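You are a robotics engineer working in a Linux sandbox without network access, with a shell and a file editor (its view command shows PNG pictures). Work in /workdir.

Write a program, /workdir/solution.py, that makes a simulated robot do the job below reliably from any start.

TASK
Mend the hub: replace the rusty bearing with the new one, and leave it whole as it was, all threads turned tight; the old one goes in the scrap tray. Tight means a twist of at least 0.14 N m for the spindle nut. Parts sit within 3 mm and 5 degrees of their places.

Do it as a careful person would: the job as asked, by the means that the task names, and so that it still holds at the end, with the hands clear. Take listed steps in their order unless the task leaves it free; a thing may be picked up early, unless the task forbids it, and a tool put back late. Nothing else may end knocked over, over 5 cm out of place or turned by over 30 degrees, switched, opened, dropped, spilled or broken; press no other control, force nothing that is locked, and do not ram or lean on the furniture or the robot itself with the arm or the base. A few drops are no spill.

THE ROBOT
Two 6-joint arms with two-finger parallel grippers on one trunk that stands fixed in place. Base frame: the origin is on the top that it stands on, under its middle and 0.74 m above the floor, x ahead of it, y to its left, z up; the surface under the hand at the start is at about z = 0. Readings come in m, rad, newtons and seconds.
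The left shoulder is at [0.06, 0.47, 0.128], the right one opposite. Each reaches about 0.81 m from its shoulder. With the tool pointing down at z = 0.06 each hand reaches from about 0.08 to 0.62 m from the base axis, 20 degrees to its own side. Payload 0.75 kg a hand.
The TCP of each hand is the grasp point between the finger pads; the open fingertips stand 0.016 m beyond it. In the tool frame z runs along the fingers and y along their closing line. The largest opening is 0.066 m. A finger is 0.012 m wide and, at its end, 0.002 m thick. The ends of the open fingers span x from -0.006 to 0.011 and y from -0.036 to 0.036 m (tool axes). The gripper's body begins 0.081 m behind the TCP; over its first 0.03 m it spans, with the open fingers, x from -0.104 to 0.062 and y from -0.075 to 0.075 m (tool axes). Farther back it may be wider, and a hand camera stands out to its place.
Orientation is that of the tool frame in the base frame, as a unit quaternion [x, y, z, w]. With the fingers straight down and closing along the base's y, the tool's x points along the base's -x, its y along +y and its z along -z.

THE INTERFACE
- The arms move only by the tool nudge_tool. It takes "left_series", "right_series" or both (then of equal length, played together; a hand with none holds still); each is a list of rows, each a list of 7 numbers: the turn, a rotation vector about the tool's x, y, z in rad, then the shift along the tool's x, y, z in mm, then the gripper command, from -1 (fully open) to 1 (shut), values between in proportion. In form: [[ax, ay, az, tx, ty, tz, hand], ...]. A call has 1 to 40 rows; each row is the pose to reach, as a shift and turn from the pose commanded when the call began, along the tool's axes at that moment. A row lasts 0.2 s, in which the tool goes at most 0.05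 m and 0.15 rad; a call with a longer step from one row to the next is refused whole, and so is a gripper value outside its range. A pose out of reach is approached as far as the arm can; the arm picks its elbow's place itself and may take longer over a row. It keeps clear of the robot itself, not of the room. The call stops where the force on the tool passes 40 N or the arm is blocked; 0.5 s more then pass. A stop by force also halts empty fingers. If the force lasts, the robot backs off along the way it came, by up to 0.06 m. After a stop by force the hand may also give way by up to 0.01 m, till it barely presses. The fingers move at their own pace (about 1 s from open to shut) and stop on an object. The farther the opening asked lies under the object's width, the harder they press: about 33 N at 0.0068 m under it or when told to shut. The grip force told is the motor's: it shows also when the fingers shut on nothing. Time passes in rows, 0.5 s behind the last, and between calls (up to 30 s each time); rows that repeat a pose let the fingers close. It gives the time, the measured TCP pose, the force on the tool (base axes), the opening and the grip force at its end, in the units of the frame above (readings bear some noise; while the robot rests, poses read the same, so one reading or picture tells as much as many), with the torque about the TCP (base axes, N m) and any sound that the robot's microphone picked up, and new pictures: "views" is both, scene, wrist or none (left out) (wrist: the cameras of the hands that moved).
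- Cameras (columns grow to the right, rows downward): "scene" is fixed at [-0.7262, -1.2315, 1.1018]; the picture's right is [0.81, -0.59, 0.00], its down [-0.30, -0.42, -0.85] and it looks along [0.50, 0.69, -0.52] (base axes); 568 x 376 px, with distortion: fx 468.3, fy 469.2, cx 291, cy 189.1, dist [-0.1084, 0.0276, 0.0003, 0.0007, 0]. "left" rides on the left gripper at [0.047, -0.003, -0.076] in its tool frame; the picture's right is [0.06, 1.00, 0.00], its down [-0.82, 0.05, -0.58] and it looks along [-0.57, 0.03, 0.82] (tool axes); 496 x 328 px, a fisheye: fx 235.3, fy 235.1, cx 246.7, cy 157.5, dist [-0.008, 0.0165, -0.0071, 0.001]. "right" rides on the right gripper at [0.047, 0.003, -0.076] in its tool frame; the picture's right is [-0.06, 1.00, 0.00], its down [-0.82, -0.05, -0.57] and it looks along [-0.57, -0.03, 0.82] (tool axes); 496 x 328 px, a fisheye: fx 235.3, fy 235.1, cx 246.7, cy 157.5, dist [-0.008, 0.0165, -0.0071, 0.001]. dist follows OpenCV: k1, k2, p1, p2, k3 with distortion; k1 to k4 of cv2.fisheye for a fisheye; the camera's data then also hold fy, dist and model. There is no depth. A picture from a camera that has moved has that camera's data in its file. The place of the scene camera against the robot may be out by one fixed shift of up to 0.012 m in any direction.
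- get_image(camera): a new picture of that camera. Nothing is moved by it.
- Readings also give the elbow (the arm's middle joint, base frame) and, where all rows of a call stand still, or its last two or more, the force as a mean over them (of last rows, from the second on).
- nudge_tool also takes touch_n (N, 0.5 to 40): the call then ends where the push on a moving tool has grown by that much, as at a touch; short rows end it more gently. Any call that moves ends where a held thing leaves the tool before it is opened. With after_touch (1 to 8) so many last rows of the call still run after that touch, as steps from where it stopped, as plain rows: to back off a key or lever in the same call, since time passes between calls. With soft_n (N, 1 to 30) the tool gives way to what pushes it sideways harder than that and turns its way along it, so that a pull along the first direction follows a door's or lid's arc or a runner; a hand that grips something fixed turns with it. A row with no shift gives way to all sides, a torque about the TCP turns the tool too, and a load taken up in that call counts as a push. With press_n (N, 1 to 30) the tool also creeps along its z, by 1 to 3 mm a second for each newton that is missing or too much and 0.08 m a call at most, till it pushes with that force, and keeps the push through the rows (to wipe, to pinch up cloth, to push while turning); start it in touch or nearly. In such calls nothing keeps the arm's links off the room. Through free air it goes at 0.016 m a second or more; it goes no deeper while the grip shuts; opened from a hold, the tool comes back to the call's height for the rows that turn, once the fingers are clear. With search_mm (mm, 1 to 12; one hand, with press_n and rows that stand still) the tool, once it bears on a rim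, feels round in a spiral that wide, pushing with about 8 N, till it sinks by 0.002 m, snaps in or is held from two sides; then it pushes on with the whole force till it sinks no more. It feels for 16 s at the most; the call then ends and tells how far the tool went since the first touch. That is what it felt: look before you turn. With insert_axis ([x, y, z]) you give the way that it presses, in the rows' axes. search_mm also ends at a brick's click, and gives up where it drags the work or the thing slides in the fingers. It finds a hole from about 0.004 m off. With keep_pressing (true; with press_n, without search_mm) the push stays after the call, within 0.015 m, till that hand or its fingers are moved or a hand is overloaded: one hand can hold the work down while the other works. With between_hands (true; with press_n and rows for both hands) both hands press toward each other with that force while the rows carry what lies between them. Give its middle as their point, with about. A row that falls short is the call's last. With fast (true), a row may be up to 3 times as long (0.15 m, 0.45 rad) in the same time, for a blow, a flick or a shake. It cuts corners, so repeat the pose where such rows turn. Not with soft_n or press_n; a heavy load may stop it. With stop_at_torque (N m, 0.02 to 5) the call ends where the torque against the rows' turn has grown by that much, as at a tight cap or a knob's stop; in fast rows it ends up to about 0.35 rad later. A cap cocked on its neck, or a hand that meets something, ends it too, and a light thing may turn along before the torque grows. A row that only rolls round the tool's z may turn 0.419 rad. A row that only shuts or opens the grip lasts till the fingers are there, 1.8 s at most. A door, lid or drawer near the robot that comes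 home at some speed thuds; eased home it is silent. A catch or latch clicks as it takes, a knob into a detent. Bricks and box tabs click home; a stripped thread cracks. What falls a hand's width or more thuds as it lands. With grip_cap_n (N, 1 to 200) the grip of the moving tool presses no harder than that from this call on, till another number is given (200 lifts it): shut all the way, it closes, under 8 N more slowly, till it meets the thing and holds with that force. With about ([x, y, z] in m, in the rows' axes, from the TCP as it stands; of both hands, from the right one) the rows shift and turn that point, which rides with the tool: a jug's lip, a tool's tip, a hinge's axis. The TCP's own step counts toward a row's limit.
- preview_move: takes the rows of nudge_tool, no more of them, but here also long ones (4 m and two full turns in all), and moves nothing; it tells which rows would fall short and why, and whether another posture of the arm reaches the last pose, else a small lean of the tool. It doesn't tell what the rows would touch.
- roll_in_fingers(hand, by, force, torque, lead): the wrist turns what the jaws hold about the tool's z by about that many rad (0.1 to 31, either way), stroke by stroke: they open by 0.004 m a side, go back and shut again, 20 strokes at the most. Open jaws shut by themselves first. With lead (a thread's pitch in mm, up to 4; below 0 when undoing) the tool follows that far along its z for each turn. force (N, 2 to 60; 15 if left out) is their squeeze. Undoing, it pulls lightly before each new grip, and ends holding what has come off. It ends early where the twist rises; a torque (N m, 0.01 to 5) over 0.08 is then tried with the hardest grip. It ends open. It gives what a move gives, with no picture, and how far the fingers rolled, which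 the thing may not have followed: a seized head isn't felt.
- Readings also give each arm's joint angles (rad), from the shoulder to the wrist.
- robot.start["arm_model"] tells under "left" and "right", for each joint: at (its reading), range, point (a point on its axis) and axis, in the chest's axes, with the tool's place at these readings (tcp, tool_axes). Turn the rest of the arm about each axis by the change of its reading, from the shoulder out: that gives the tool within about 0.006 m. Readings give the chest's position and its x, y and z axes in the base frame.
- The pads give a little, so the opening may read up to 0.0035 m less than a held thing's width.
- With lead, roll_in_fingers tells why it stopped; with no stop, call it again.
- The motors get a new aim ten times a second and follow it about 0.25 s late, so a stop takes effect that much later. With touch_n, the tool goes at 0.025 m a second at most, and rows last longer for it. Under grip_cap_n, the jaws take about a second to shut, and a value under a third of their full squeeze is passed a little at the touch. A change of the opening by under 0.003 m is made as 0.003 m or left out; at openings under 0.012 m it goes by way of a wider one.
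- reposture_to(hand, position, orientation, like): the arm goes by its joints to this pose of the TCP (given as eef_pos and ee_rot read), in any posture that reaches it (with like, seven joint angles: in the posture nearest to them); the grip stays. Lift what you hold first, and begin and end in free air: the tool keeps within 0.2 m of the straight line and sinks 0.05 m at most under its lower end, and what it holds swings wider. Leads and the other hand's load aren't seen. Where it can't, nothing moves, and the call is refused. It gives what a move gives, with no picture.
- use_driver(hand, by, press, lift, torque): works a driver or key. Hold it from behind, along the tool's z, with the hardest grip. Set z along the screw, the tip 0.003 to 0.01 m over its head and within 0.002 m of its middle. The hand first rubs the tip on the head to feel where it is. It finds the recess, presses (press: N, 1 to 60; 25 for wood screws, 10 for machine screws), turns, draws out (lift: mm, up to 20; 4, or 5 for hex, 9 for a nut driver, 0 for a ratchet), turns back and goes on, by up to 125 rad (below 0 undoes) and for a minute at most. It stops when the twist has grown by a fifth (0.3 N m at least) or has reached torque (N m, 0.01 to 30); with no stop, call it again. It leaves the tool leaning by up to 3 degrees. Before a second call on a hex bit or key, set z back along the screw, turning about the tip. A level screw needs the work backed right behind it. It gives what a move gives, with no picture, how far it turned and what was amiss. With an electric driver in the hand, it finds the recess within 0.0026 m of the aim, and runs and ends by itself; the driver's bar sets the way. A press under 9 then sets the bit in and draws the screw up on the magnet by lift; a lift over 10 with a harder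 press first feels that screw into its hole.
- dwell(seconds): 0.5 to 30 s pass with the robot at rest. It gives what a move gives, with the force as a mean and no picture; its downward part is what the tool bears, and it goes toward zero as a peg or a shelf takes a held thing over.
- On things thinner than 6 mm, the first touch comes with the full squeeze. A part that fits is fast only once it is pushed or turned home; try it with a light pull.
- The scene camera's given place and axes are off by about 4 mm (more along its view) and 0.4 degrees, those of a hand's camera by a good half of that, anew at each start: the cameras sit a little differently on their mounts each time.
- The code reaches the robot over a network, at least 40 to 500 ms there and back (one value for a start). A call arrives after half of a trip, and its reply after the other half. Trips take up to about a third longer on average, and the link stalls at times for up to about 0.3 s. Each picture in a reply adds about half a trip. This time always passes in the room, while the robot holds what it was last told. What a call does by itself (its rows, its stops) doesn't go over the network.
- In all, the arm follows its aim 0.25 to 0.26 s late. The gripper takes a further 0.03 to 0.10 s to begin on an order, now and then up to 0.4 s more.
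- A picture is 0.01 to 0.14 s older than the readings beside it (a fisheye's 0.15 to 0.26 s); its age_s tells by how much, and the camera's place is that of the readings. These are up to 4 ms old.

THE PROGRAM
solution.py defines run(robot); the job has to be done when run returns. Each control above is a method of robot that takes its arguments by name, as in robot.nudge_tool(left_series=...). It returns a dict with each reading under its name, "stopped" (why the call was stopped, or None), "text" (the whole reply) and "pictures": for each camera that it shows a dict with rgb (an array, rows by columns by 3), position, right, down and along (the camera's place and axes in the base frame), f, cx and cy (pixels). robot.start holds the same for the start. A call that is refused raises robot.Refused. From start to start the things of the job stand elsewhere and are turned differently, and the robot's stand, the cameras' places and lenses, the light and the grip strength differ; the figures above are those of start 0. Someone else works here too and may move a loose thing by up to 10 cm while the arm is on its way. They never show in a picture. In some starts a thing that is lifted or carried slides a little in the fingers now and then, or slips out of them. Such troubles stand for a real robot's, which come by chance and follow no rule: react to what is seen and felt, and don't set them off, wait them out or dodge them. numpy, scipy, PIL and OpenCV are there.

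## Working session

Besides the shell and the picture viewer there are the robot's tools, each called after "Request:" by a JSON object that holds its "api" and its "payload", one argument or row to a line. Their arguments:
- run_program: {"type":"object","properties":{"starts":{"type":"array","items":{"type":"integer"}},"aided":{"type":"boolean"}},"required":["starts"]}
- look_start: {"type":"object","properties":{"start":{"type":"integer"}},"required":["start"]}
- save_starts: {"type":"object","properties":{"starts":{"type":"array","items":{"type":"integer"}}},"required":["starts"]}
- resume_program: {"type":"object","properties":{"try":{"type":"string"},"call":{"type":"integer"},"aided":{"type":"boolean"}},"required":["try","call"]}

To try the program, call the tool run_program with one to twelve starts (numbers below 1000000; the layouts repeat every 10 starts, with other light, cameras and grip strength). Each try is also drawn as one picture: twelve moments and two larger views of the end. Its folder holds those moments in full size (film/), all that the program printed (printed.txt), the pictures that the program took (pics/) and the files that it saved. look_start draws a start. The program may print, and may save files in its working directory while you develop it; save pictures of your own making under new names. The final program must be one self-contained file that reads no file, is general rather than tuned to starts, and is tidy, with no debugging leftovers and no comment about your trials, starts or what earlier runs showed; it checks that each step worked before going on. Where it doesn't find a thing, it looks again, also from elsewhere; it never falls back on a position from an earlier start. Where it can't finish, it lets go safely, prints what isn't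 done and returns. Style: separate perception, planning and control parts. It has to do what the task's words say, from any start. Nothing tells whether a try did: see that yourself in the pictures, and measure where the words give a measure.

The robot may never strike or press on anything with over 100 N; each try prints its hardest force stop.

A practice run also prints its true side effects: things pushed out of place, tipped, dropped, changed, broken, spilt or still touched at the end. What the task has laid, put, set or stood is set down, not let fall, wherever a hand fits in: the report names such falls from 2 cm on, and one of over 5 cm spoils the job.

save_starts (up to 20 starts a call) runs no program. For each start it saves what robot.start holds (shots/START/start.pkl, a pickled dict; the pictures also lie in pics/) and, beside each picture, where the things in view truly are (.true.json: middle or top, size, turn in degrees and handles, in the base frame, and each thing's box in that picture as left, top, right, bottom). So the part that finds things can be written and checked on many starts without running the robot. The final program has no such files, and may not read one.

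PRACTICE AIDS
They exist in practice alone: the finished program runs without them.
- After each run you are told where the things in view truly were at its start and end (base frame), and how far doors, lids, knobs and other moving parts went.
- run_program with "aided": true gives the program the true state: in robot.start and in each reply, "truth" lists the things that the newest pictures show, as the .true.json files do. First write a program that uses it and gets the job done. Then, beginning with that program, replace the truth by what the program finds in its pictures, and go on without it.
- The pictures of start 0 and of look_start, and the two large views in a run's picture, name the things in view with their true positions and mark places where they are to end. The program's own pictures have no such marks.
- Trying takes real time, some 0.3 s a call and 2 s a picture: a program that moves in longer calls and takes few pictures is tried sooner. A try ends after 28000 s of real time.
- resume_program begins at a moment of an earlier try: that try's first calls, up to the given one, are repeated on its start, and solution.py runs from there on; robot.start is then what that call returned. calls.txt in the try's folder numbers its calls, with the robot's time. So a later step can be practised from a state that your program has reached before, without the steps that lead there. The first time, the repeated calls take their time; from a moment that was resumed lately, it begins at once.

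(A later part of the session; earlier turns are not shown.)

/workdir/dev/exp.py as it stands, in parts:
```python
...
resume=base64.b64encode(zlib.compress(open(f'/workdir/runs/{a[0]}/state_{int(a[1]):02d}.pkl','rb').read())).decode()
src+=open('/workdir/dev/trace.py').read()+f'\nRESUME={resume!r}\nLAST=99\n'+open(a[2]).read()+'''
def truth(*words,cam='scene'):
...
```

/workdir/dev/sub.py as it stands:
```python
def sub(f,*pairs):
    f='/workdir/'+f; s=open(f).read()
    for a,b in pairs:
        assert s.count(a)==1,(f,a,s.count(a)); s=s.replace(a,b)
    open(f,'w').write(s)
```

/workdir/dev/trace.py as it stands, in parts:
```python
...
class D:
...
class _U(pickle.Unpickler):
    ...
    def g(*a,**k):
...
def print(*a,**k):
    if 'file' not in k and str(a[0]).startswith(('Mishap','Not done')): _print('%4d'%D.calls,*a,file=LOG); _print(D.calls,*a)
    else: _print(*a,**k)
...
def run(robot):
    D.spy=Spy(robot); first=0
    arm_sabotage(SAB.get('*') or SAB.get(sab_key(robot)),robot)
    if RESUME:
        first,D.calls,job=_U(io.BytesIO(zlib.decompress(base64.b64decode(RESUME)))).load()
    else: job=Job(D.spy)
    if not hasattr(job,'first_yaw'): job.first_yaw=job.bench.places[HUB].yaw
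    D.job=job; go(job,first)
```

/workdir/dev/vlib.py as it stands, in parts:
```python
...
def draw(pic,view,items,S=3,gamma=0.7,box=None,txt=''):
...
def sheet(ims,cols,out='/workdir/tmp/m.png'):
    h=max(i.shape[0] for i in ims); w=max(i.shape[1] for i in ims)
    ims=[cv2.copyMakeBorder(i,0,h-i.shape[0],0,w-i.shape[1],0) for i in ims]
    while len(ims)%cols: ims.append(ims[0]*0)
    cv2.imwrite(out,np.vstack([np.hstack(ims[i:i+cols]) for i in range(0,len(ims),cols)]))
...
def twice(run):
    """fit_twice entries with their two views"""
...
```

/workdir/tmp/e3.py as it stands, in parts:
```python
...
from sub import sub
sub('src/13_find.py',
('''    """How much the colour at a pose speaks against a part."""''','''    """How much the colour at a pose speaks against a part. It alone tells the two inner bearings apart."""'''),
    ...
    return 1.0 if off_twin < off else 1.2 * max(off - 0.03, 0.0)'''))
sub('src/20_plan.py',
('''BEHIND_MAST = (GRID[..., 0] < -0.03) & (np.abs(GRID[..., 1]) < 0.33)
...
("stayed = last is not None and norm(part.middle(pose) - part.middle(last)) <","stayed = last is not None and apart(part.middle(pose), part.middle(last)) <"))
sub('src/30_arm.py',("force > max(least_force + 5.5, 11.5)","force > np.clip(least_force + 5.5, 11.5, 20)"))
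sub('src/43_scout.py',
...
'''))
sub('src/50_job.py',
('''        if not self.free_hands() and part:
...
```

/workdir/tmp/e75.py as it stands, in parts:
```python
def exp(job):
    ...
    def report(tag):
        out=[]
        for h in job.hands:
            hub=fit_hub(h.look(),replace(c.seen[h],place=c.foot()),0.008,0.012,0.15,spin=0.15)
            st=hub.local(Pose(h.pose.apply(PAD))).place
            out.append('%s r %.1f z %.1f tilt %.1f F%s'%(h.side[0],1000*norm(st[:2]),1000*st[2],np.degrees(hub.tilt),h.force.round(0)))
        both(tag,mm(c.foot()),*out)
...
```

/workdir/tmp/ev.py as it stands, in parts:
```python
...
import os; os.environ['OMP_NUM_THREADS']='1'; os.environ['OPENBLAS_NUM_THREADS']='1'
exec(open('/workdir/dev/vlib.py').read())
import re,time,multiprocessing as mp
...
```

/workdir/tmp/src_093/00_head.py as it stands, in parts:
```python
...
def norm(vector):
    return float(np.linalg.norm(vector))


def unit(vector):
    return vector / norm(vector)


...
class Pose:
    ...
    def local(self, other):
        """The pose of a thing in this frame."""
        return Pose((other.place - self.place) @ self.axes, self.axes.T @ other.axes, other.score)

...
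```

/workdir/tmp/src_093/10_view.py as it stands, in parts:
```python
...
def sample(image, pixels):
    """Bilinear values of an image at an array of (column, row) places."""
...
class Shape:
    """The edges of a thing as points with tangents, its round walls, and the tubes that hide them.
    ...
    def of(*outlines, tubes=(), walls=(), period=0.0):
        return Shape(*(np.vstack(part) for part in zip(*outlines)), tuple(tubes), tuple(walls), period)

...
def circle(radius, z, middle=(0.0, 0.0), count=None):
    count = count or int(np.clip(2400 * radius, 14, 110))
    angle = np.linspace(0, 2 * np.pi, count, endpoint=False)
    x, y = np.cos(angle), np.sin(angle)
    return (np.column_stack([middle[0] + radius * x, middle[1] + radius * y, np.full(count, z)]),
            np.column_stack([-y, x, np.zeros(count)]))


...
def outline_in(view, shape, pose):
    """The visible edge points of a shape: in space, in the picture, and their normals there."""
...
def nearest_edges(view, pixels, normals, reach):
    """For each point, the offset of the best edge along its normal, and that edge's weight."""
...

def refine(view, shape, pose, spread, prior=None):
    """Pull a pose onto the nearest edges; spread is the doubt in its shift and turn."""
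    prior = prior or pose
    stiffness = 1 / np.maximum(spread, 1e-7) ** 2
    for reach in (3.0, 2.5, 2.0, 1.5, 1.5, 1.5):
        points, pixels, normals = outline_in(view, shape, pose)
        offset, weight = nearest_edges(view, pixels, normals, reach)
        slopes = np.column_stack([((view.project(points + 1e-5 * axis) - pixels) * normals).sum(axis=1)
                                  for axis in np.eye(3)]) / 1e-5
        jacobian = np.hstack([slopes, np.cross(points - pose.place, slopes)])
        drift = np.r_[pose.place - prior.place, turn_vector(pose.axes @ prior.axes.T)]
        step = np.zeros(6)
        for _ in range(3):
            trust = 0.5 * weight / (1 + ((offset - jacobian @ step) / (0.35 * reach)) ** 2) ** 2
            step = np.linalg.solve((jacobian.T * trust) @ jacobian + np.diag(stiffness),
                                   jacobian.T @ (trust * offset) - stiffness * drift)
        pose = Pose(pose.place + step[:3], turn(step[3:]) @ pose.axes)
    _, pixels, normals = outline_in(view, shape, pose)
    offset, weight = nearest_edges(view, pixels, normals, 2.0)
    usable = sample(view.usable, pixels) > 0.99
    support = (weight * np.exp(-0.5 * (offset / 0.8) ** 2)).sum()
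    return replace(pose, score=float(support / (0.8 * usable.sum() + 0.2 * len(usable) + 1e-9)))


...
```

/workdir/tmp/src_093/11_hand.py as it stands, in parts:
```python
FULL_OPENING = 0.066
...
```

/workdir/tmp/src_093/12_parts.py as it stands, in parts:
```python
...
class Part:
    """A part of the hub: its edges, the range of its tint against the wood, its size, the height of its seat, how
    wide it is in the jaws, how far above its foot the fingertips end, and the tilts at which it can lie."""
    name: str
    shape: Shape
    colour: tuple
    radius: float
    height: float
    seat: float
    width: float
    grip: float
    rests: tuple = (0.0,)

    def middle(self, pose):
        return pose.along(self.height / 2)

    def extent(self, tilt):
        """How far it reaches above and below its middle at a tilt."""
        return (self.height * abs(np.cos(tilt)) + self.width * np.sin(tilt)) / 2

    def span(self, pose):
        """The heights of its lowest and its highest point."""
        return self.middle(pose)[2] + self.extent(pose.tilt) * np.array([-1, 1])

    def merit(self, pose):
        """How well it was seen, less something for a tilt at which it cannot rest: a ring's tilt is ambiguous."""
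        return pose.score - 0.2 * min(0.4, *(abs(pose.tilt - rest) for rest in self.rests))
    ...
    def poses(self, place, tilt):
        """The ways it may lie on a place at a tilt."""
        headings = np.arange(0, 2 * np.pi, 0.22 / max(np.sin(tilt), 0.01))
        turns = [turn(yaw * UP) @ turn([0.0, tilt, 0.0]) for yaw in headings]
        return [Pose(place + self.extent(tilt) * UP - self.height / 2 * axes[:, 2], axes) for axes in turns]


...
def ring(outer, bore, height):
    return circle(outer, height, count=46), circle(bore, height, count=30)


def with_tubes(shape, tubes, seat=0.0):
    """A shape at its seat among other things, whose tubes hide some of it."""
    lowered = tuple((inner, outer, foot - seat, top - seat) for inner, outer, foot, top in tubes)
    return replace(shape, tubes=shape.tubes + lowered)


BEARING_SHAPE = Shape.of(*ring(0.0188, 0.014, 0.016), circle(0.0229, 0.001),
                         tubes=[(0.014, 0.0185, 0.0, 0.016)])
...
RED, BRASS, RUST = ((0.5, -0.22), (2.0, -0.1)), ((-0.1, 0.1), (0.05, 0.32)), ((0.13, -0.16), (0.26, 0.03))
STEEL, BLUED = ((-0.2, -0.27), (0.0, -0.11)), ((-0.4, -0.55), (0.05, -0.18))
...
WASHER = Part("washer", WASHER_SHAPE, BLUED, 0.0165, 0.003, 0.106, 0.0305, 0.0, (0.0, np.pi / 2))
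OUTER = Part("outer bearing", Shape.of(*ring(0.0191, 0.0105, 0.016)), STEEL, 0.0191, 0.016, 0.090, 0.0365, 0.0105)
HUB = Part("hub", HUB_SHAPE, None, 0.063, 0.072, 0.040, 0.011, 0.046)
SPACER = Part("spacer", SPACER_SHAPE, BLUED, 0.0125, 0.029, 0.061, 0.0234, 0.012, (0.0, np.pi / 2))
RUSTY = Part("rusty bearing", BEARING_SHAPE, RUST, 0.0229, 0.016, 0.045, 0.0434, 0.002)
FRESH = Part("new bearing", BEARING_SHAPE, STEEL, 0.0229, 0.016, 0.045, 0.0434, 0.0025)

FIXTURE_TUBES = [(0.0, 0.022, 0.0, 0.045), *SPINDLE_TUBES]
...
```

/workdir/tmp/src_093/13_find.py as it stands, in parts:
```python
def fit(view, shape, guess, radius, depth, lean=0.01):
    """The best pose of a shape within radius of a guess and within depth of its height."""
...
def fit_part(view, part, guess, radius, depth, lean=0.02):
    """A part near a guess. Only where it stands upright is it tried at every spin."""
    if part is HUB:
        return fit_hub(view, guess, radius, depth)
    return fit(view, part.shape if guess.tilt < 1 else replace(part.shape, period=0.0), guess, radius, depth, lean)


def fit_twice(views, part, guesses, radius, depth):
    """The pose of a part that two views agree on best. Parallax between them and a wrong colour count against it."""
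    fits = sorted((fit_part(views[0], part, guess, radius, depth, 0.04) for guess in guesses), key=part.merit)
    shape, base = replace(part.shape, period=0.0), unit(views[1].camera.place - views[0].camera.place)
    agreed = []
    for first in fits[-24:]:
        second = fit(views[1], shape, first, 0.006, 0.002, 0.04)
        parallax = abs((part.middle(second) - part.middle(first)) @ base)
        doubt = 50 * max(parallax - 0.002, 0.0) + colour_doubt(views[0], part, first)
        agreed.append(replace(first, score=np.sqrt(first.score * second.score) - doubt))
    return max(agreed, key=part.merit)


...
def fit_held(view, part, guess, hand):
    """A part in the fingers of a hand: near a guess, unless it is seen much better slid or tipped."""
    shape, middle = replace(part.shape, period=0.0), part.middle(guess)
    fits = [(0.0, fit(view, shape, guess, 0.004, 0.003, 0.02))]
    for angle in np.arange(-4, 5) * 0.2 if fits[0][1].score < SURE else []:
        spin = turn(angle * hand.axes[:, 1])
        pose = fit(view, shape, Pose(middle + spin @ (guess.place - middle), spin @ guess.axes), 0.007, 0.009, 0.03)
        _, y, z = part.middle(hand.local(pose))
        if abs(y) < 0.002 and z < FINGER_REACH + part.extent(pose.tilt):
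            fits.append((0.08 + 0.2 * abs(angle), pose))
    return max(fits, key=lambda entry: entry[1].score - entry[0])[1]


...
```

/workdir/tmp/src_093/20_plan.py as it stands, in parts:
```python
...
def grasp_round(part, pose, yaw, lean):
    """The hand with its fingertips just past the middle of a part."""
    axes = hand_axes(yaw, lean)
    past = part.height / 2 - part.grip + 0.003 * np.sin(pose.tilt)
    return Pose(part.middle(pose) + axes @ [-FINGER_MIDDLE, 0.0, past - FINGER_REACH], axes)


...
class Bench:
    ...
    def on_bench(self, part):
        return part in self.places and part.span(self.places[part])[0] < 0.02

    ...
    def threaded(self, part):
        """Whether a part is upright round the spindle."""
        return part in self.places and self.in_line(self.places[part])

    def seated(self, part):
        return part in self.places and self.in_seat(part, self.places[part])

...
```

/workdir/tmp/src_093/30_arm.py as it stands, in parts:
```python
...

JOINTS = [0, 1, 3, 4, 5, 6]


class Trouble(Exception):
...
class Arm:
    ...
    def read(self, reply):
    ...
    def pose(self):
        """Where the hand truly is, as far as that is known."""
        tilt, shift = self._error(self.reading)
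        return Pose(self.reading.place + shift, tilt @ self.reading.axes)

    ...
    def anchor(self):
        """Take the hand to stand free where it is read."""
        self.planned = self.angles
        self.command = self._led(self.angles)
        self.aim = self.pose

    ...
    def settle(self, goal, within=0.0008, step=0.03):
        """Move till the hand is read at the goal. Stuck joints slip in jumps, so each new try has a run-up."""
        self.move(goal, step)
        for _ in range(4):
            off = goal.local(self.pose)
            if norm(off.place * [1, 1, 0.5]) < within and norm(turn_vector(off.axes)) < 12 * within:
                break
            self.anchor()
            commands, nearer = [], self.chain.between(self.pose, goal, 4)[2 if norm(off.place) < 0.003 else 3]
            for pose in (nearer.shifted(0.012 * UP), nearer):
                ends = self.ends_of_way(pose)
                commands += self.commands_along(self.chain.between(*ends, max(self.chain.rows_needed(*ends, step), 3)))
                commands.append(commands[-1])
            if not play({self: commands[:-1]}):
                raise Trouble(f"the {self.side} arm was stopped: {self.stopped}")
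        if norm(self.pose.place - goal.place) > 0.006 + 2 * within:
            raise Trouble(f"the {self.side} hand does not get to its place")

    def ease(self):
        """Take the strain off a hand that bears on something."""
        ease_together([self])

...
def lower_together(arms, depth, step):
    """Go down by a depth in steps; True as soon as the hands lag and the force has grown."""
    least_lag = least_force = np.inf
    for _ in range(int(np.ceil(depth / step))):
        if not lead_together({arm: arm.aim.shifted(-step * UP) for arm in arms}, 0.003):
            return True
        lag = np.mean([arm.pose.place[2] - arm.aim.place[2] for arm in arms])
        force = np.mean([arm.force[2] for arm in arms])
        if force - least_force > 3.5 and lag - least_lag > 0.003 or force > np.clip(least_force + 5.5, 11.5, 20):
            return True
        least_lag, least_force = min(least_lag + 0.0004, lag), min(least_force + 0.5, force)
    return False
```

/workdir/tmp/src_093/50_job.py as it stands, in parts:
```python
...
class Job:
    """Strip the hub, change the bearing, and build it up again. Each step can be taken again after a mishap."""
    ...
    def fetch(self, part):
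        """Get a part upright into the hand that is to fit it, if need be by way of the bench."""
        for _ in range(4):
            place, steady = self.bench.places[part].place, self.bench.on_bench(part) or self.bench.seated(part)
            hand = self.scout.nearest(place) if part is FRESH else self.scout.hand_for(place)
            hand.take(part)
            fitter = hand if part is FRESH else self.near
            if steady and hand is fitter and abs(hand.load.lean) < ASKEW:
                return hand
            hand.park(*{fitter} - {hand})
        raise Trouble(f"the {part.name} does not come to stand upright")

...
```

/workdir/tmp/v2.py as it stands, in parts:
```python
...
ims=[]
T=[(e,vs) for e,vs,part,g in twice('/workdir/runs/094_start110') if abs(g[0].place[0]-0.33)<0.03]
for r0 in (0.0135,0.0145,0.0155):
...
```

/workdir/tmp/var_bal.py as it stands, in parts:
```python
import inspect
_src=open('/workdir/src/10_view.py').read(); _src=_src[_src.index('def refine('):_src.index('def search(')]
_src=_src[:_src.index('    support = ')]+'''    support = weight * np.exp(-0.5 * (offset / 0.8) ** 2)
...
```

```bash
cd /workdir && cat /tmp/bash_jobs.1000/975c90cca007/stdout; timeout 570 python3 -c "print(1)"; (python3 tmp/ev.py bal > tmp/bal.txt 2>&1 &) ; sleep 1
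```

```text
cap bench | hit 74 67 60 | miss  | none -41L -42L -44L -49L
cap spindle | hit  | miss  | none -25
new bearing bench | hit 64 63 63 59 59 57 57 57 56 51 50 10 | miss 57 56 | none 14 14 11 7 6 6 2 0
new bearing spindle | hit 42 | miss  | none 36 31
nut bench | hit 59 55 54 | miss  | none 29L 29L 28L 26L 20L 17L 15L 12L
nut spindle | hit 63 63 61 59 | miss  | none -4
outer bearing bench | hit 75 75 | miss 18 17 14 -6 -6 | none 15 14 5 5 0 0 -1 -3
outer bearing spindle | hit 53 53 53 53 52 52 52t 51t 51 50 49 49 49 48 48 47 46 45 | miss 45 34 | none 27t
rusty bearing spindle | hit 47 43 43 | miss 40 39 | none 
spacer bench | hit 82 75L 70 65 62L 62L 59L 59L 58L 55L 54L 54L | miss 74 71 67 63 | none 36L 36L 34L 34L 32L 30L 29L 27L
spacer spindle | hit 35 33 | miss 38t 26 25 24 23 21 21 21 | none 29t 14t
washer bench | hit 85 | miss  | none 59L 33 32L 32L 28L 25L 24L 24L
washer spindle | hit 48 43 43 40 38 36 33 | miss  | none 

real	11m3.713s
user	21m1.065s
sys	0m9.911s
1
```

```bash
cd /workdir && awk '$1>=420 && $1<=520' runs/094_start116/trace.txt | grep -v -E '^ *[0-9]+ +\.\. ' | cut -c1-200 | head -90
```

```text
 420      ~ fit pic 420 P([260.9 129.2  -0.9] tilt 0.0 yaw -115 s0.77) aring spacer d[ 0.9 -1.8 -0.9] t0 y150.0
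 423      . settle n3  l [261.5 126.6  27.4] off[ 0.5 -0.4  0.4] F[ 1. -3.  5.] Tz-0.01 w0.0429
 423     < reach_for P([260.9 129.2  -0.9] tilt 0.0 yaw -115 s0.77)
 424     . jaws n1  l [261.  126.9  26.8] off[ 0.  -0.1 -0.2] F[-1.  2.  7.] Tz0.00 w0.0238
 424     > draw_up
 425      > gauge
 426       W bearing spacer [0.259, 0.134, 0.031] tilt 0 yaw 151.0 was [0.26, 0.131, 0.014] 150.0
 426       ~ fit_held pic 426 P([259.1 131.1  16.2] tilt 0.2 yaw -115 s0.61) aring spacer d[ 0.1 -2.9 -0.8] t0 y151.0
 426   < fetch left
 426   > slide_on
 426    > bring_over 0.131
 427     !! stopped in row 5 (left hand): the held thing left the tool; the commanded pose is now the measured one
 427 Mishap: the left arm was stopped on its way: stopped in row 5 (left hand): the held thing left the tool; the commanded pose is now the measured one.
 427  > recover spacer
 432   > locate spacer
 432    > survey
 435     W bearing spacer [0.188, 0.141, 0.013] tilt 90 yaw 80.0 was [0.259, 0.134, 0.031] 151.0
 441    < survey (   )
 441    ~ find_upright pic 441 P([191.5 260.    0. ] tilt 0.0 yaw 0 s0.44) indle washer d[-8.5 -4.  -0.5] t0 y-99.0
 441    > find_changes (   ) spacer arr
 441    < find_changes ([190.0, 130.0, 0.0] [80.0, 315.0, 0.0] [15.0, 320.0, 0.0] [20.0, 295.0, 0.0])
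 441    > examine spacer (P([190. 130.   0.] tilt 0.0 yaw 0 s0.00) P([175.5 130.   11.7] tilt 9 0.02 0.012
 445     . settle n1  l [168.4 126.3  71.7] off[ 0.2 -1.5  1.7] F[ 1. -2.  6.] Tz0.01 w0.0655
 446     W red grease cap [0.257, 0.199, 0.018] tilt 0 yaw 28.0 was [0.201, 0.184, 0.018] 29.0
 450     . settle n1  l [214.3 131.5  73. ] off[ 2.4 -0.8  3. ] F[ 1. -2.  6.] Tz-0.02 w0.0655
 451     ~ fit_twice pic 451 P([172.9 141.1  10.2] tilt 89.6 yaw 172 s0.59) aring spacer d[-15.1   0.1  11.2] t90 y80.0
 451    < examine P([172.9 141.1  10.2] tilt 89.6 yaw 172 s0.59)
 451  > mount spacer
 451   > fetch spacer
 451    > take spacer
 451     > reach_for spacer
 451      > grasps left spacer P([172.9 141.1  10.2] tilt 89.6 yaw 172 s0.59) 0.043 ()
 451      < grasps ((-0.133 0.3) (-3.274 -0.75) (-3.274 -0.35) (-0.133 0.6))
 451      > reaches P([192.7 138.4  19.4] tilt 17.2 yaw 172 s0.00)
 452       !! None every row is in reach
 452      < reaches True
 456      . settle n1  l [194.  138.4  77. ] off[ 1.3 -0.   1. ] F[ 1. -2.  5.] Tz-0.06 w0.0655
 457      ~ fit pic 457 P([171.  139.8   8.9] tilt 89.4 yaw 172 s0.58) aring spacer d[-17.   -1.2   9.9] t90 y80.0
 458      . settle n1  l [191.5 137.4  40.4] off[0.7 0.1 0.7] F[ 1. -2.  5.] Tz-0.10 w0.0426
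 459      ~ fit pic 459 P([171.1 139.5   9.3] tilt 89.3 yaw 173 s0.59) aring spacer d[-16.9  -1.5  10.3] t90 y80.0
 463      !! stopped in row 9 (left hand): the force on the tool passed its limit at 43 N (the readings are from after the stop); the commanded pose is now the measured one
 463 Mishap: the left arm was stopped: stopped in row 9 (left hand): the force on the tool passed its limit at 43 N (the readings are from after the stop); the commanded pose is now the measured one.
 463  > recover spacer
 468   > locate spacer
 468    > examine spacer (P([187.3 139.2  -1.7] tilt 0.0 yaw 0 s0.00) P([172.8 139.2  10. ] til 0.02 0.012
 472     . settle n1  l [167.4 131.5  69.3] off[0.6 0.2 1. ] F[-1. -2.  5.] Tz-0.04 w0.0655
 477     . settle n1  l [210.1 146.7  69.7] off[ 2.2 -0.4  1.4] F[ 0. -1.  5.] Tz0.01 w0.0655
 478     ~ fit_twice pic 478 P([173.6 141.3   9.9] tilt 89.8 yaw -178 s0.58) aring spacer d[-14.4   0.3  10.9] t90 y80.0
 478    < examine P([173.6 141.3   9.9] tilt 89.8 yaw -178 s0.58)
 478  > mount spacer
 478   > fetch spacer
 478    > take spacer
 478     > reach_for spacer
 478      > grasps left spacer P([173.6 141.3   9.9] tilt 89.8 yaw -178 s0.58) 0.043 (arr)
 478      < grasps ((-3.294 -0.35) (-3.294 -0.75) (-3.294 0) (-0.152 0.6))
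 478      > reaches P([189.2 138.9  20.6] tilt 20.1 yaw -9 s0.00)
 479       !! None every row is in reach
 479      < reaches True
 483      . settle n1  l [190.9 137.9  78.9] off[ 1.7 -1.   1.9] F[ 1. -2.  5.] Tz-0.11 w0.0655
 484      ~ fit pic 484 P([169.9 140.9   8.5] tilt 89.8 yaw -176 s0.56) aring spacer d[-18.1  -0.1   9.5] t90 y80.0
 485      . settle n1  l [185.3 139.7  39.8] off[-0.2  0.8 -0.9] F[ 2. -2.  5.] Tz-0.12 w0.0426
 486      ~ fit pic 486 P([169.1 140.2   9.4] tilt 89.6 yaw -14 s0.54) aring spacer d[-18.9  -0.8  10.4] t90 y80.0
 491      !! stopped in row 9 (left hand): the force on the tool passed its limit at 40 N (the readings are from after the stop); the commanded pose is now the measured one
 491 Mishap: the left arm was stopped: stopped in row 9 (left hand): the force on the tool passed its limit at 40 N (the readings are from after the stop); the commanded pose is now the measured one.
 491  > recover spacer
 497   > locate spacer
 497    > examine spacer (P([188.  139.1  -1.9] tilt 0.0 yaw 0 s0.00) P([173.5 139.1   9.8] til 0.02 0.012
 501     . settle n1  l [168.2 130.1  68.5] off[ 0.7 -1.1  0.5] F[ 1. -2.  6.] Tz-0.04 w0.0655
 506     . settle n1  l [209.3 147.6  68.8] off[0.8 0.6 0.8] F[ 1. -2.  6.] Tz0.00 w0.0655
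 507     ~ fit_twice pic 507 P([173.3 140.9  11. ] tilt 89.8 yaw -7 s0.59) aring spacer d[-14.7  -0.1  12. ] t90 y80.0
 507    < examine P([173.3 140.9  11. ] tilt 89.8 yaw -7 s0.59)
 507  > mount spacer
 507   > fetch spacer
 507    > take spacer
 507     > reach_for spacer
 507      > grasps left spacer P([173.3 140.9  11. ] tilt 89.8 yaw -7 s0.59) 0.043 (arr arr)
 507      < grasps ((-3.266 -0.75) (-0.125 0.6) (-0.125 -0.35) (-3.266 0.3))
 507      > reaches P([193.  138.4  20.4] tilt 43.0 yaw -7 s0.00)
 508       !! None every row is in reach
 508      < reaches True
 512      . settle n1  l [193.  138.   77.4] off[-0.  -0.4  0.5] F[ 2. -2.  5.] Tz-0.04 w0.0655
 513      ~ fit pic 513 P([172.5 140.9  10.8] tilt 89.8 yaw -7 s0.55) aring spacer d[-15.5  -0.1  11.8] t90 y80.0
 514      . settle n1  l [192.7 139.2  41.5] off[ 0.5  0.8 -0.2] F[ 1. -1.  4.] Tz-0.01 w0.0426
 515      ~ fit pic 515 P([171.7 139.5  10.8] tilt 89.6 yaw -7 s0.53) aring spacer d[-16.3  -1.5  11.8] t90 y80.0
 520      . settle n5  l [190.9 136.6  24.4] off[-0.5 -0.5  4.2] F[ 1.  9. 37.] Tz-0.36 w0.0409
 520     < reach_for P([171.7 139.5  10.8] tilt 89.6 yaw -7 s0.53)
```

```bash
cd /workdir && sleep 560; cat tmp/bal.txt | cut -c1-300
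```

```text
(no output)
```

```bash
cd /workdir && sleep 100; cat tmp/bal.txt | cut -c1-300
```

```text
cap bench | hit 74 67 60 | miss  | none -41L -42L -44L -49L
cap spindle | hit  | miss  | none -25
new bearing bench | hit 64 63 63 59 59 57 57 57 56 51 50 10 | miss 57 56 | none 14 14 10 7 6 6 0 -1
new bearing spindle | hit 42 | miss  | none 36 31
nut bench | hit 59 55 54 | miss  | none 25L 20L 18L 15L 14L 13L 10L 8L
nut spindle | hit 63 63 61 59 | miss  | none -4
outer bearing bench | hit 75 75 | miss 18 17 14 -6 -6 | none 15 14 14 5 5 0 0 -3
outer bearing spindle | hit 53 53 53 53 52 52 52t 51t 51 50 49 49 49 48 48 47 46 45 | miss 45 34 | none 27t
rusty bearing spindle | hit 47 43 43 | miss 40 39 | none 
spacer bench | hit 82 75L 70 65 62L 62L 59L 59L 58L 55L 54L 54L | miss 74 71 67 63 | none 36L 34L 34L 32L 30L 29L 29L 27L
spacer spindle | hit 35 33 | miss 38t 26 25 24 23 21 21 20 | none 29t 14t
washer bench | hit 85 | miss  | none 59L 33 28L 24L 24L 24L 23L 23L
washer spindle | hit 48 43 43 40 38 36 33 | miss  | none 
```

```bash
cd /workdir && python3 - <<'E'
import sys; sys.path.insert(0,'dev')
from sub import sub
sub('src/10_view.py',('''    _, pixels, normals = outline_in(view, shape, pose)
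    offset, weight = nearest_edges(view, pixels, normals, 2.0)
    usable = sample(view.usable, pixels) > 0.99
    support = (weight * np.exp(-0.5 * (offset / 0.8) ** 2)).sum()
    return replace(pose, score=float(support / (0.8 * usable.sum() + 0.2 * len(usable) + 1e-9)))
''','''    return replace(pose, score=support_of(view, shape, pose))
'''),('''def refine(view, shape, pose, spread, prior=None):''','''def support_of(view, shape, pose):
    """The share of a shape's outline that lies on edges. Edges that all run one way count for little."""
    _, pixels, normals = outline_in(view, shape, pose)
    offset, weight = nearest_edges(view, pixels, normals, 2.0)
    found, wanted = weight * np.exp(-0.5 * (offset / 0.8) ** 2), 0.2 + 0.8 * (sample(view.usable, pixels) > 0.99)
    facing = (normals @ circle(1.0, 0.0, count=24)[0][:, :2].T) ** 2
    return float(min(found.sum() / (wanted.sum() + 1e-9), 2 * (found @ facing / (wanted @ facing + 1e-9)).min()))


def refine(view, shape, pose, spread, prior=None):'''))
E
cat > tmp/v3.py <<'E'
import sys; sys.path.insert(0,'/workdir/dev')
from vlib import *
import itertools
def make(r0=0.0145,r1=0.0191,lip=0.0135,bore=0.0105,r2=0.0191,z0=0.0):
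    return Shape.of(*ring(r1,bore,0.016),circle(r0,z0,count=36),circle(bore,0.0,count=30),walls=[((r0,z0),(r2,lip))],
        tubes=[(bore,r0-0.0003,0.0,0.016),(bore,0.016,0.007,0.016),(bore,r1-0.0003,lip,0.016)])
T=[(e,vs) for e,vs,part,g in twice('/workdir/runs/094_start110') if abs(g[0].place[0]-0.33)<0.03]
P=replace(OUTER,shape=make(0.0135),rests=(0.0,1.26,np.pi),colour=None)
obs=[]
for e,vs in T[:3]:
    p=fit_twice(vs,P,P.poses(np.array([0.335,0.21,0]),1.26),0.02,0.012); print(P.middle(p),np.degrees(p.tilt),p.score)
    obs.append((vs[0],p)); obs.append((vs[1],fit(vs[1],P.shape,p,0.006,0.002,0.04)))
res=[]
for r0,r1,lip,r2,z0,bore in itertools.product((0.013,0.014,0.015),(0.0185,0.0191),(0.013,0.015),(0.0185,0.0195),(0.0,0.001),(0.0098,0.0105)):
    sh=make(r0,r1,lip,bore,r2,z0)
    sc=[refine(v,sh,refine(v,sh,p,np.r_[[0.003]*3,[0.1]*3]),np.r_[[0.003]*3,[0.1]*3]) for v,p in obs]
    res.append((np.mean([s.score for s in sc]),(r0,r1,lip,bore,r2,z0),sc))
res.sort(key=lambda r:-r[0])
for r in res[:10]: print(round(r[0],3),r[1],[round(s.score,2) for s in r[2]],[round(np.degrees(s.tilt)) for s in r[2]])
sh=make(*res[0][1])
sheet([draw(v.pic,v,[(sh,p)],S=4,box=90) for (v,_),p in zip(obs,res[0][2])],3)
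E
python3 tmp/v3.py
```

```text
[0.3237 0.2249 0.0158] 73.1780118065329 0.4228416907903571
[0.3236 0.2253 0.0186] 73.35904689110373 0.46048749132623407
[0.3235 0.2251 0.0176] 73.54355770374133 0.47036379794904615
0.534 (0.014, 0.0185, 0.015, 0.0105, 0.0185, 0.0) [0.64, 0.36, 0.65, 0.46, 0.64, 0.45] [73, 71, 73, 71, 73, 72]
0.525 (0.014, 0.0185, 0.013, 0.0105, 0.0185, 0.0) [0.62, 0.35, 0.64, 0.44, 0.66, 0.44] [73, 71, 73, 71, 73, 72]
0.52 (0.014, 0.0185, 0.015, 0.0098, 0.0185, 0.0) [0.59, 0.36, 0.63, 0.46, 0.62, 0.45] [73, 71, 73, 71, 73, 72]
0.518 (0.014, 0.0185, 0.013, 0.0098, 0.0185, 0.0) [0.61, 0.36, 0.63, 0.45, 0.62, 0.45] [73, 71, 73, 71, 73, 72]
0.505 (0.015, 0.0185, 0.013, 0.0105, 0.0185, 0.0) [0.68, 0.37, 0.56, 0.4, 0.63, 0.4] [72, 71, 73, 72, 73, 72]
0.503 (0.015, 0.0185, 0.015, 0.0105, 0.0185, 0.0) [0.65, 0.37, 0.54, 0.41, 0.62, 0.42] [72, 71, 73, 72, 73, 72]
0.501 (0.014, 0.0185, 0.015, 0.0105, 0.0195, 0.0) [0.61, 0.34, 0.62, 0.4, 0.63, 0.41] [73, 71, 73, 71, 73, 72]
0.497 (0.013, 0.0185, 0.015, 0.0105, 0.0185, 0.0) [0.56, 0.39, 0.57, 0.46, 0.57, 0.44] [72, 71, 73, 71, 74, 72]
0.497 (0.014, 0.0185, 0.015, 0.0105, 0.0185, 0.001) [0.59, 0.34, 0.57, 0.46, 0.58, 0.45] [73, 71, 73, 72, 73, 71]
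0.496 (0.014, 0.0191, 0.015, 0.0105, 0.0185, 0.0) [0.57, 0.35, 0.57, 0.46, 0.58, 0.44] [73, 71, 73, 71, 74, 73]
```

View /workdir/tmp/m.png

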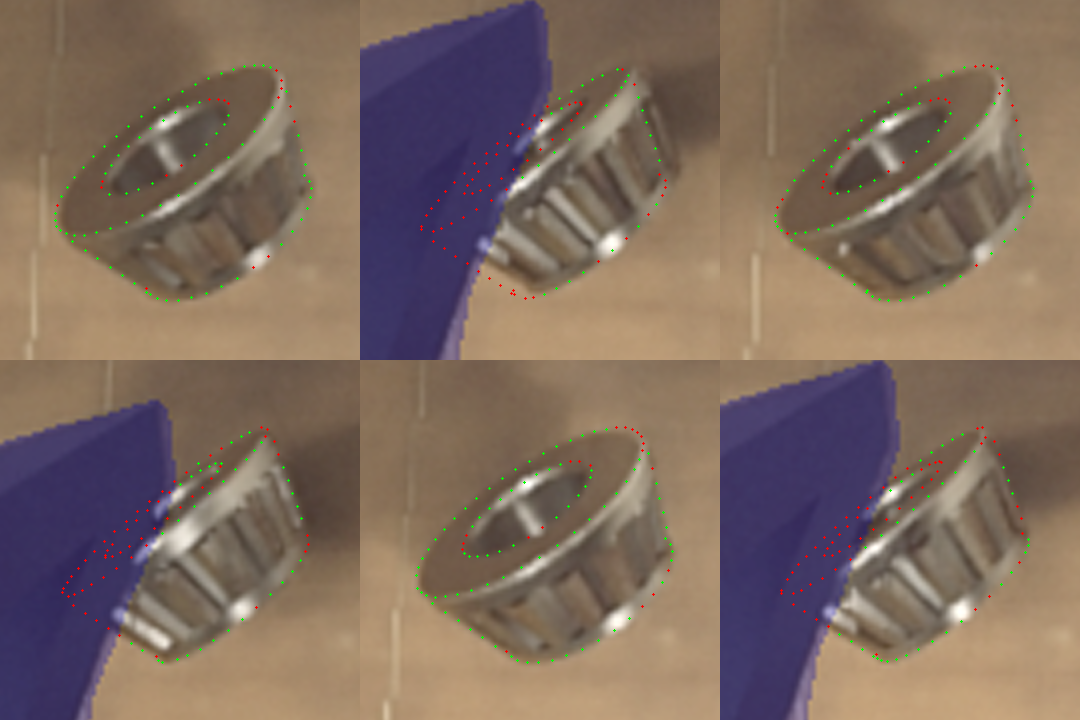

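```bash
cd /workdir && python3 - <<'E'
import sys; sys.path.insert(0,'dev')
from sub import sub
sub('src/12_parts.py',
('''    """A part of the hub: its edges, the range of its tint against the wood, its size, the height of its seat, how
    wide it is in the jaws, how far above its foot the fingertips end, and the tilts at which it can lie."""''',
'''    """A part of the hub: its edges, the range of its tint against the wood, its size, the height of its seat, how
    wide it is in the jaws, how far above its foot the fingertips end, the tilts at which it can lie, and the edges
    that it shows then."""'''),
('''    rests: tuple = (0.0,)

''','''    rests: tuple = (0.0,)
    tipped: Shape = None

    def shape_in(self, pose):
        """Its edges in a pose, to be matched at that spin alone."""
        return replace(self.tipped if self.tipped and pose.tilt > 1 else self.shape, period=0.0)

'''),
('''def with_tubes(''','''def cone(foot, top, bore):
    """A tapered bearing from all sides, by the radii of its ends."""
    wide_end = 0.016 * (top > foot)
    tubes = [(bore, foot + t * (top - foot) - 0.0003, *sorted([0.016 * t, wide_end])) for t in np.linspace(0, 1, 5)]
    return Shape.of(*ring(foot, bore, 0.0), *ring(top, bore, 0.016), tubes=tubes, walls=[((foot, 0.0), (top, 0.016))])


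def with_tubes('''),
('''OUTER = Part("outer bearing", Shape.of(*ring(0.0191, 0.0105, 0.016)), STEEL, 0.0191, 0.016, 0.090, 0.0365, 0.0105)
''','''OUTER = Part("outer bearing", Shape.of(*ring(0.0191, 0.0105, 0.016)), STEEL, 0.0191, 0.016, 0.090, 0.0365, 0.0105,
             (0.0, 1.26, np.pi), cone(0.0142, 0.0186, 0.0105))
'''),
('''RUSTY = Part("rusty bearing", BEARING_SHAPE, RUST, 0.0229, 0.016, 0.045, 0.0434, 0.002)
FRESH = Part("new bearing", BEARING_SHAPE, STEEL, 0.0229, 0.016, 0.045, 0.0434, 0.0025)
''','''RUSTY = Part("rusty bearing", BEARING_SHAPE, RUST, 0.0229, 0.016, 0.045, 0.0434, 0.002,
             (0.0, 1.88, np.pi), cone(0.0225, 0.018, 0.014))
FRESH = replace(RUSTY, name="new bearing", colour=STEEL, grip=0.0025)
'''))
sub('src/13_find.py',
('''part.shape if guess.tilt < 1 else replace(part.shape, period=0.0), guess''','''part.shape if guess.tilt < 1 else part.shape_in(guess), guess'''),
('''    shape, base = replace(part.shape, period=0.0), unit(views[1].camera.place - views[0].camera.place)
    agreed = []
''','''    agreed, base = [], unit(views[1].camera.place - views[0].camera.place)
'''),
('''fit(views[1], shape, first,''','''fit(views[1], part.shape_in(first), first,'''),
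('''    shape, middle = replace(part.shape, period=0.0), part.middle(guess)''','''    shape, middle = part.shape_in(guess), part.middle(guess)'''))
sub('src/20_plan.py',
('''    past = part.height / 2 - part.grip + 0.003 * np.sin(pose.tilt)
''','''    past = part.height / 2 - part.grip
    past = (abs(past) if pose.tilt > 1 else past) + 0.003 * np.sin(pose.tilt)
'''))
sub('src/30_arm.py',
('''        for _ in range(4):
            off = goal.local(self.pose)
''','''        for _ in range(4):
            off = goal.local(self.pose)
            if self.force[2] > BEARING_DOWN:
                self.ease()
                break
'''),
('''JOINTS = [0, 1, 3, 4, 5, 6]
''','''JOINTS = [0, 1, 3, 4, 5, 6]
LEANING_FORCE = 20.0
'''),('BEARING_DOWN','LEANING_FORCE'),
('''np.clip(least_force + 5.5, 11.5, 20):''','''np.clip(least_force + 5.5, 11.5, LEANING_FORCE):'''))
sub('src/50_job.py',
('''self.bench.on_bench(part) or self.bench.seated(part)
            hand''','''self.bench.on_bench(part) or self.bench.threaded(part)
            hand'''))
sub('dev/trace.py',
('''    else: job=Job(D.spy)
''','''        for h in job.hands:
            if norm(h.reading.place-np.array(robot.start[h.side+'_eef_pos']))>0.003: h.read(robot.start); h.edge=np.full(6,0.5); h.anchor(); h.load=None; h.jaw=float(np.clip(1-2*h.opening/FULL_OPENING,-1,1))
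    else: job=Job(D.spy)
'''))
E
sed -i 's/LEANING_FORCE/BORNE/g' src/30_arm.py; grep -n BORNE src/*.py; python3 dev/build.py resume 094_start110 16; cat dev/exp.py; cat dev/sab.py | cut -c1-200
```

```text
src/30_arm.py:6:BORNE = 20.0
src/30_arm.py:181:            if self.force[2] > BORNE:
src/30_arm.py:299:        if force - least_force > 3.5 and lag - least_lag > 0.003 or force > np.clip(least_force + 5.5, 11.5, BORNE):
['=== step 16 after call 535 fit the outer bearing\n']
built 2473 lines
undefined [] unused [] [] long []
"""exp.py RUN STEP FILE : program = src + trace + FILE (defines exp(job)); job state from step STEP, arms re-read from robot.start"""
import sys,glob,base64,zlib
src=''.join(open(f).read() for f in sorted(glob.glob('/workdir/src/*.py'))); a=sys.argv[1:]
resume=base64.b64encode(zlib.compress(open(f'/workdir/runs/{a[0]}/state_{int(a[1]):02d}.pkl','rb').read())).decode()
src+=open('/workdir/dev/trace.py').read()+f'\nRESUME={resume!r}\nLAST=99\n'+open(a[2]).read()+'''
def truth(*words,cam='scene'):
    p=D.spy.get_image(camera=cam)
    for t in p.get('truth',[]):
        if 'centre' in t and any(w in t['name'] for w in words): both('   T',t['name'],t['centre'],'tilt',t['tilt'],'yaw',t['yaw'])
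def run(robot):
    D.spy=Spy(robot)
    first,D.calls,job=_U(io.BytesIO(zlib.decompress(base64.b64decode(RESUME)))).load()
    D.job=job
    for a in job.hands:
        a.read(robot.start); a.anchor(); a.jaw=1.0 if robot.start[a.side+'_grasp_force']>10 else float(np.clip(1-2*a.opening/FULL_OPENING,-1,1))
    try: exp(job)
    except Exception: both('=== CRASH',traceback.format_exc()[-300:])
    pickle.dump(D.log,open('fits.pkl','wb'))
'''
open('/workdir/solution.py','w').write(src); compile(src,'s','exec')

# ===== deliberate drops, to practise the recoveries (development only) =====
def sab_key(robot): return '%.3f'%robot.start['left_eef_pos'][1]+'%.3f'%robot.start['right_eef_pos'][2]
def arm_sabotage(cfg,robot):
    """cfg: mean = rows between drops of small parts; hub = [(nth carry, row, side)]; first = rows to the first drop"""
    if not cfg: return
    globals()['TRIES']=cfg.get('tries',4)
    rng=np.random.default_rng(int(robot.start['pictures']['scene']['rgb'].sum())%100000+cfg.get('seed',0))
    st=dict(air=False,left=cfg.get('first',int(rng.integers(1,2*cfg.get('mean',10**6)))),calm=False,hubrows=None,n=0)
    def flag(owner,name,before=None,after=None):
        f=getattr(owner,name)
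        def g(self,*a,**k):
            if before: before(self)
            r=f(self,*a,**k)
            if after: after(self)
            return r
        setattr(owner,name,g)
    flag(Hand,'draw_up',after=lambda h: st.update(air=h.load.part.name in cfg.get('parts',NAMES)))
    flag(Arm,'lower',before=lambda h: st.update(air=False))
    flag(Job,'recover',before=lambda j: st.update(calm=True))
    flag(Job,'attempt',after=lambda j: st.update(calm=False))
    def hub_on(c):
        st['n']+=1; st['hubrows']=None
        for nth,row,side in cfg.get('hub',[]):
            if nth==st['n']: st['hubrows']=[row,side]
    flag(HubCarrier,'lift',after=hub_on)
    inner=send
    def drop(rows,arm,k,what):
        for a in rows: rows[a]=[list(r) for r in rows[a][:k+2]]
        for r in rows[arm][k:]: r[6]=float(np.clip(1-2*(arm.opening+0.02)/FULL_OPENING,-1,1))
        inner(rows)
        for a in rows: a.anchor()
        inner({arm:[[0.0]*6+[rows[arm][-1][6]]]*4}); inner({arm:[[0.0]*6+[1.0]]*2})
        t=[t for t in D.spy.get_image(camera='scene').get('truth',[]) if t['name']==NAMES[what] and 'centre' in t]
        both('   SAB',D.calls,what,arm.side,'hand',mm(arm.pose.place-D.job.bench.axis),'->',*[(mm(np.subtract(x['centre'],D.job.bench.axis)).round().tolist(),x['tilt']) for x in t])
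        arm.stopped='SAB'
        return False
    def sent(rows,**o):
        n=len(next(iter(rows.values())))
        if st['hubrows'] and len(rows)==2 and len(D.job.carrier.holding())==2:
            k,side=st['hubrows']
            if k<n: st['hubrows']=None; return drop(dict(rows),D.job.hands[side],k,'hub')
            st['hubrows'][0]-=n
        for arm in rows:
            if arm.load and st['air'] and not st['calm'] and not o and len(rows)==1 and arm.jaw>0:
                if st['left']<n:
                    k=st['left']; st['left']=int(rng.integers(1,2*cfg['mean'])); st['air']=False
                    return drop(dict(rows),arm,k,arm.load.part.name)
                st['left']-=n
        return inner(rows,**o)
    globals()['send']=sent
```

Request:
{"api": "resume_program", "payload": {
  "try": "094_start110",
  "call": 586,
  "aided": true
}}

```text
start 110: the program ran to its end; ended at 1712 s after 391 calls; force stops 0; side effects: none; picture: runs/095_start110/film.png
truly, at the start (base frame, m): new bearing middle [0.151, -0.19, 0.008], turned 143.0 degrees; four-stud hub middle [0.14, 0.05, 0.076], turned -90.0 degrees; red grease cap middle [0.14, 0.05, 0.125], turned -90.0 degrees; scrap tray top [0.054, 0.26, 0.004], turned -103.0 degrees; hub leaflet middle [0.447, 0.123, 0.133], turned -99.0 degrees; scrap tray middle [0.054, 0.26, 0.014], turned -103.0 degrees
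truly, at the end (base frame, m): four-stud hub middle [0.141, 0.051, 0.076], turned -90.0 degrees; red grease cap middle [0.141, 0.051, 0.125], turned -95.0 degrees; rusty bearing middle [0.055, 0.254, 0.012], turned -124.0 degrees; scrap tray top [0.054, 0.26, 0.004], turned -103.0 degrees; scrap tray middle [0.054, 0.26, 0.014], turned -103.0 degrees; hub leaflet middle [0.447, 0.123, 0.133], turned -99.0 degrees
577 Mishap: the outer bearing is not in its place.
635 Mishap: the outer bearing is not where it was.
=== finished 926
```

Request:
{"api": "resume_program", "payload": {
  "try": "094_start110",
  "call": 535,
  "aided": true
}}

```text
start 110: the program ran to its end; ended at 1383 s after 281 calls; force stops 0; side effects: none; picture: runs/096_start110/film.png
truly, at the start (base frame, m): new bearing middle [0.151, -0.19, 0.008], turned 143.0 degrees; four-stud hub middle [0.14, 0.05, 0.076], turned -90.0 degrees; red grease cap middle [0.14, 0.05, 0.125], turned -90.0 degrees; scrap tray top [0.054, 0.26, 0.004], turned -103.0 degrees; hub leaflet middle [0.447, 0.123, 0.133], turned -99.0 degrees; scrap tray middle [0.054, 0.26, 0.014], turned -103.0 degrees
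truly, at the end (base frame, m): four-stud hub middle [0.141, 0.051, 0.076], turned -90.0 degrees; red grease cap middle [0.141, 0.051, 0.125], turned -95.0 degrees; rusty bearing middle [0.055, 0.254, 0.012], turned -124.0 degrees; scrap tray top [0.054, 0.26, 0.004], turned -103.0 degrees; scrap tray middle [0.054, 0.26, 0.014], turned -103.0 degrees; hub leaflet middle [0.447, 0.123, 0.133], turned -99.0 degrees
550 Mishap: the outer bearing is not in its place.
=== finished 816
```

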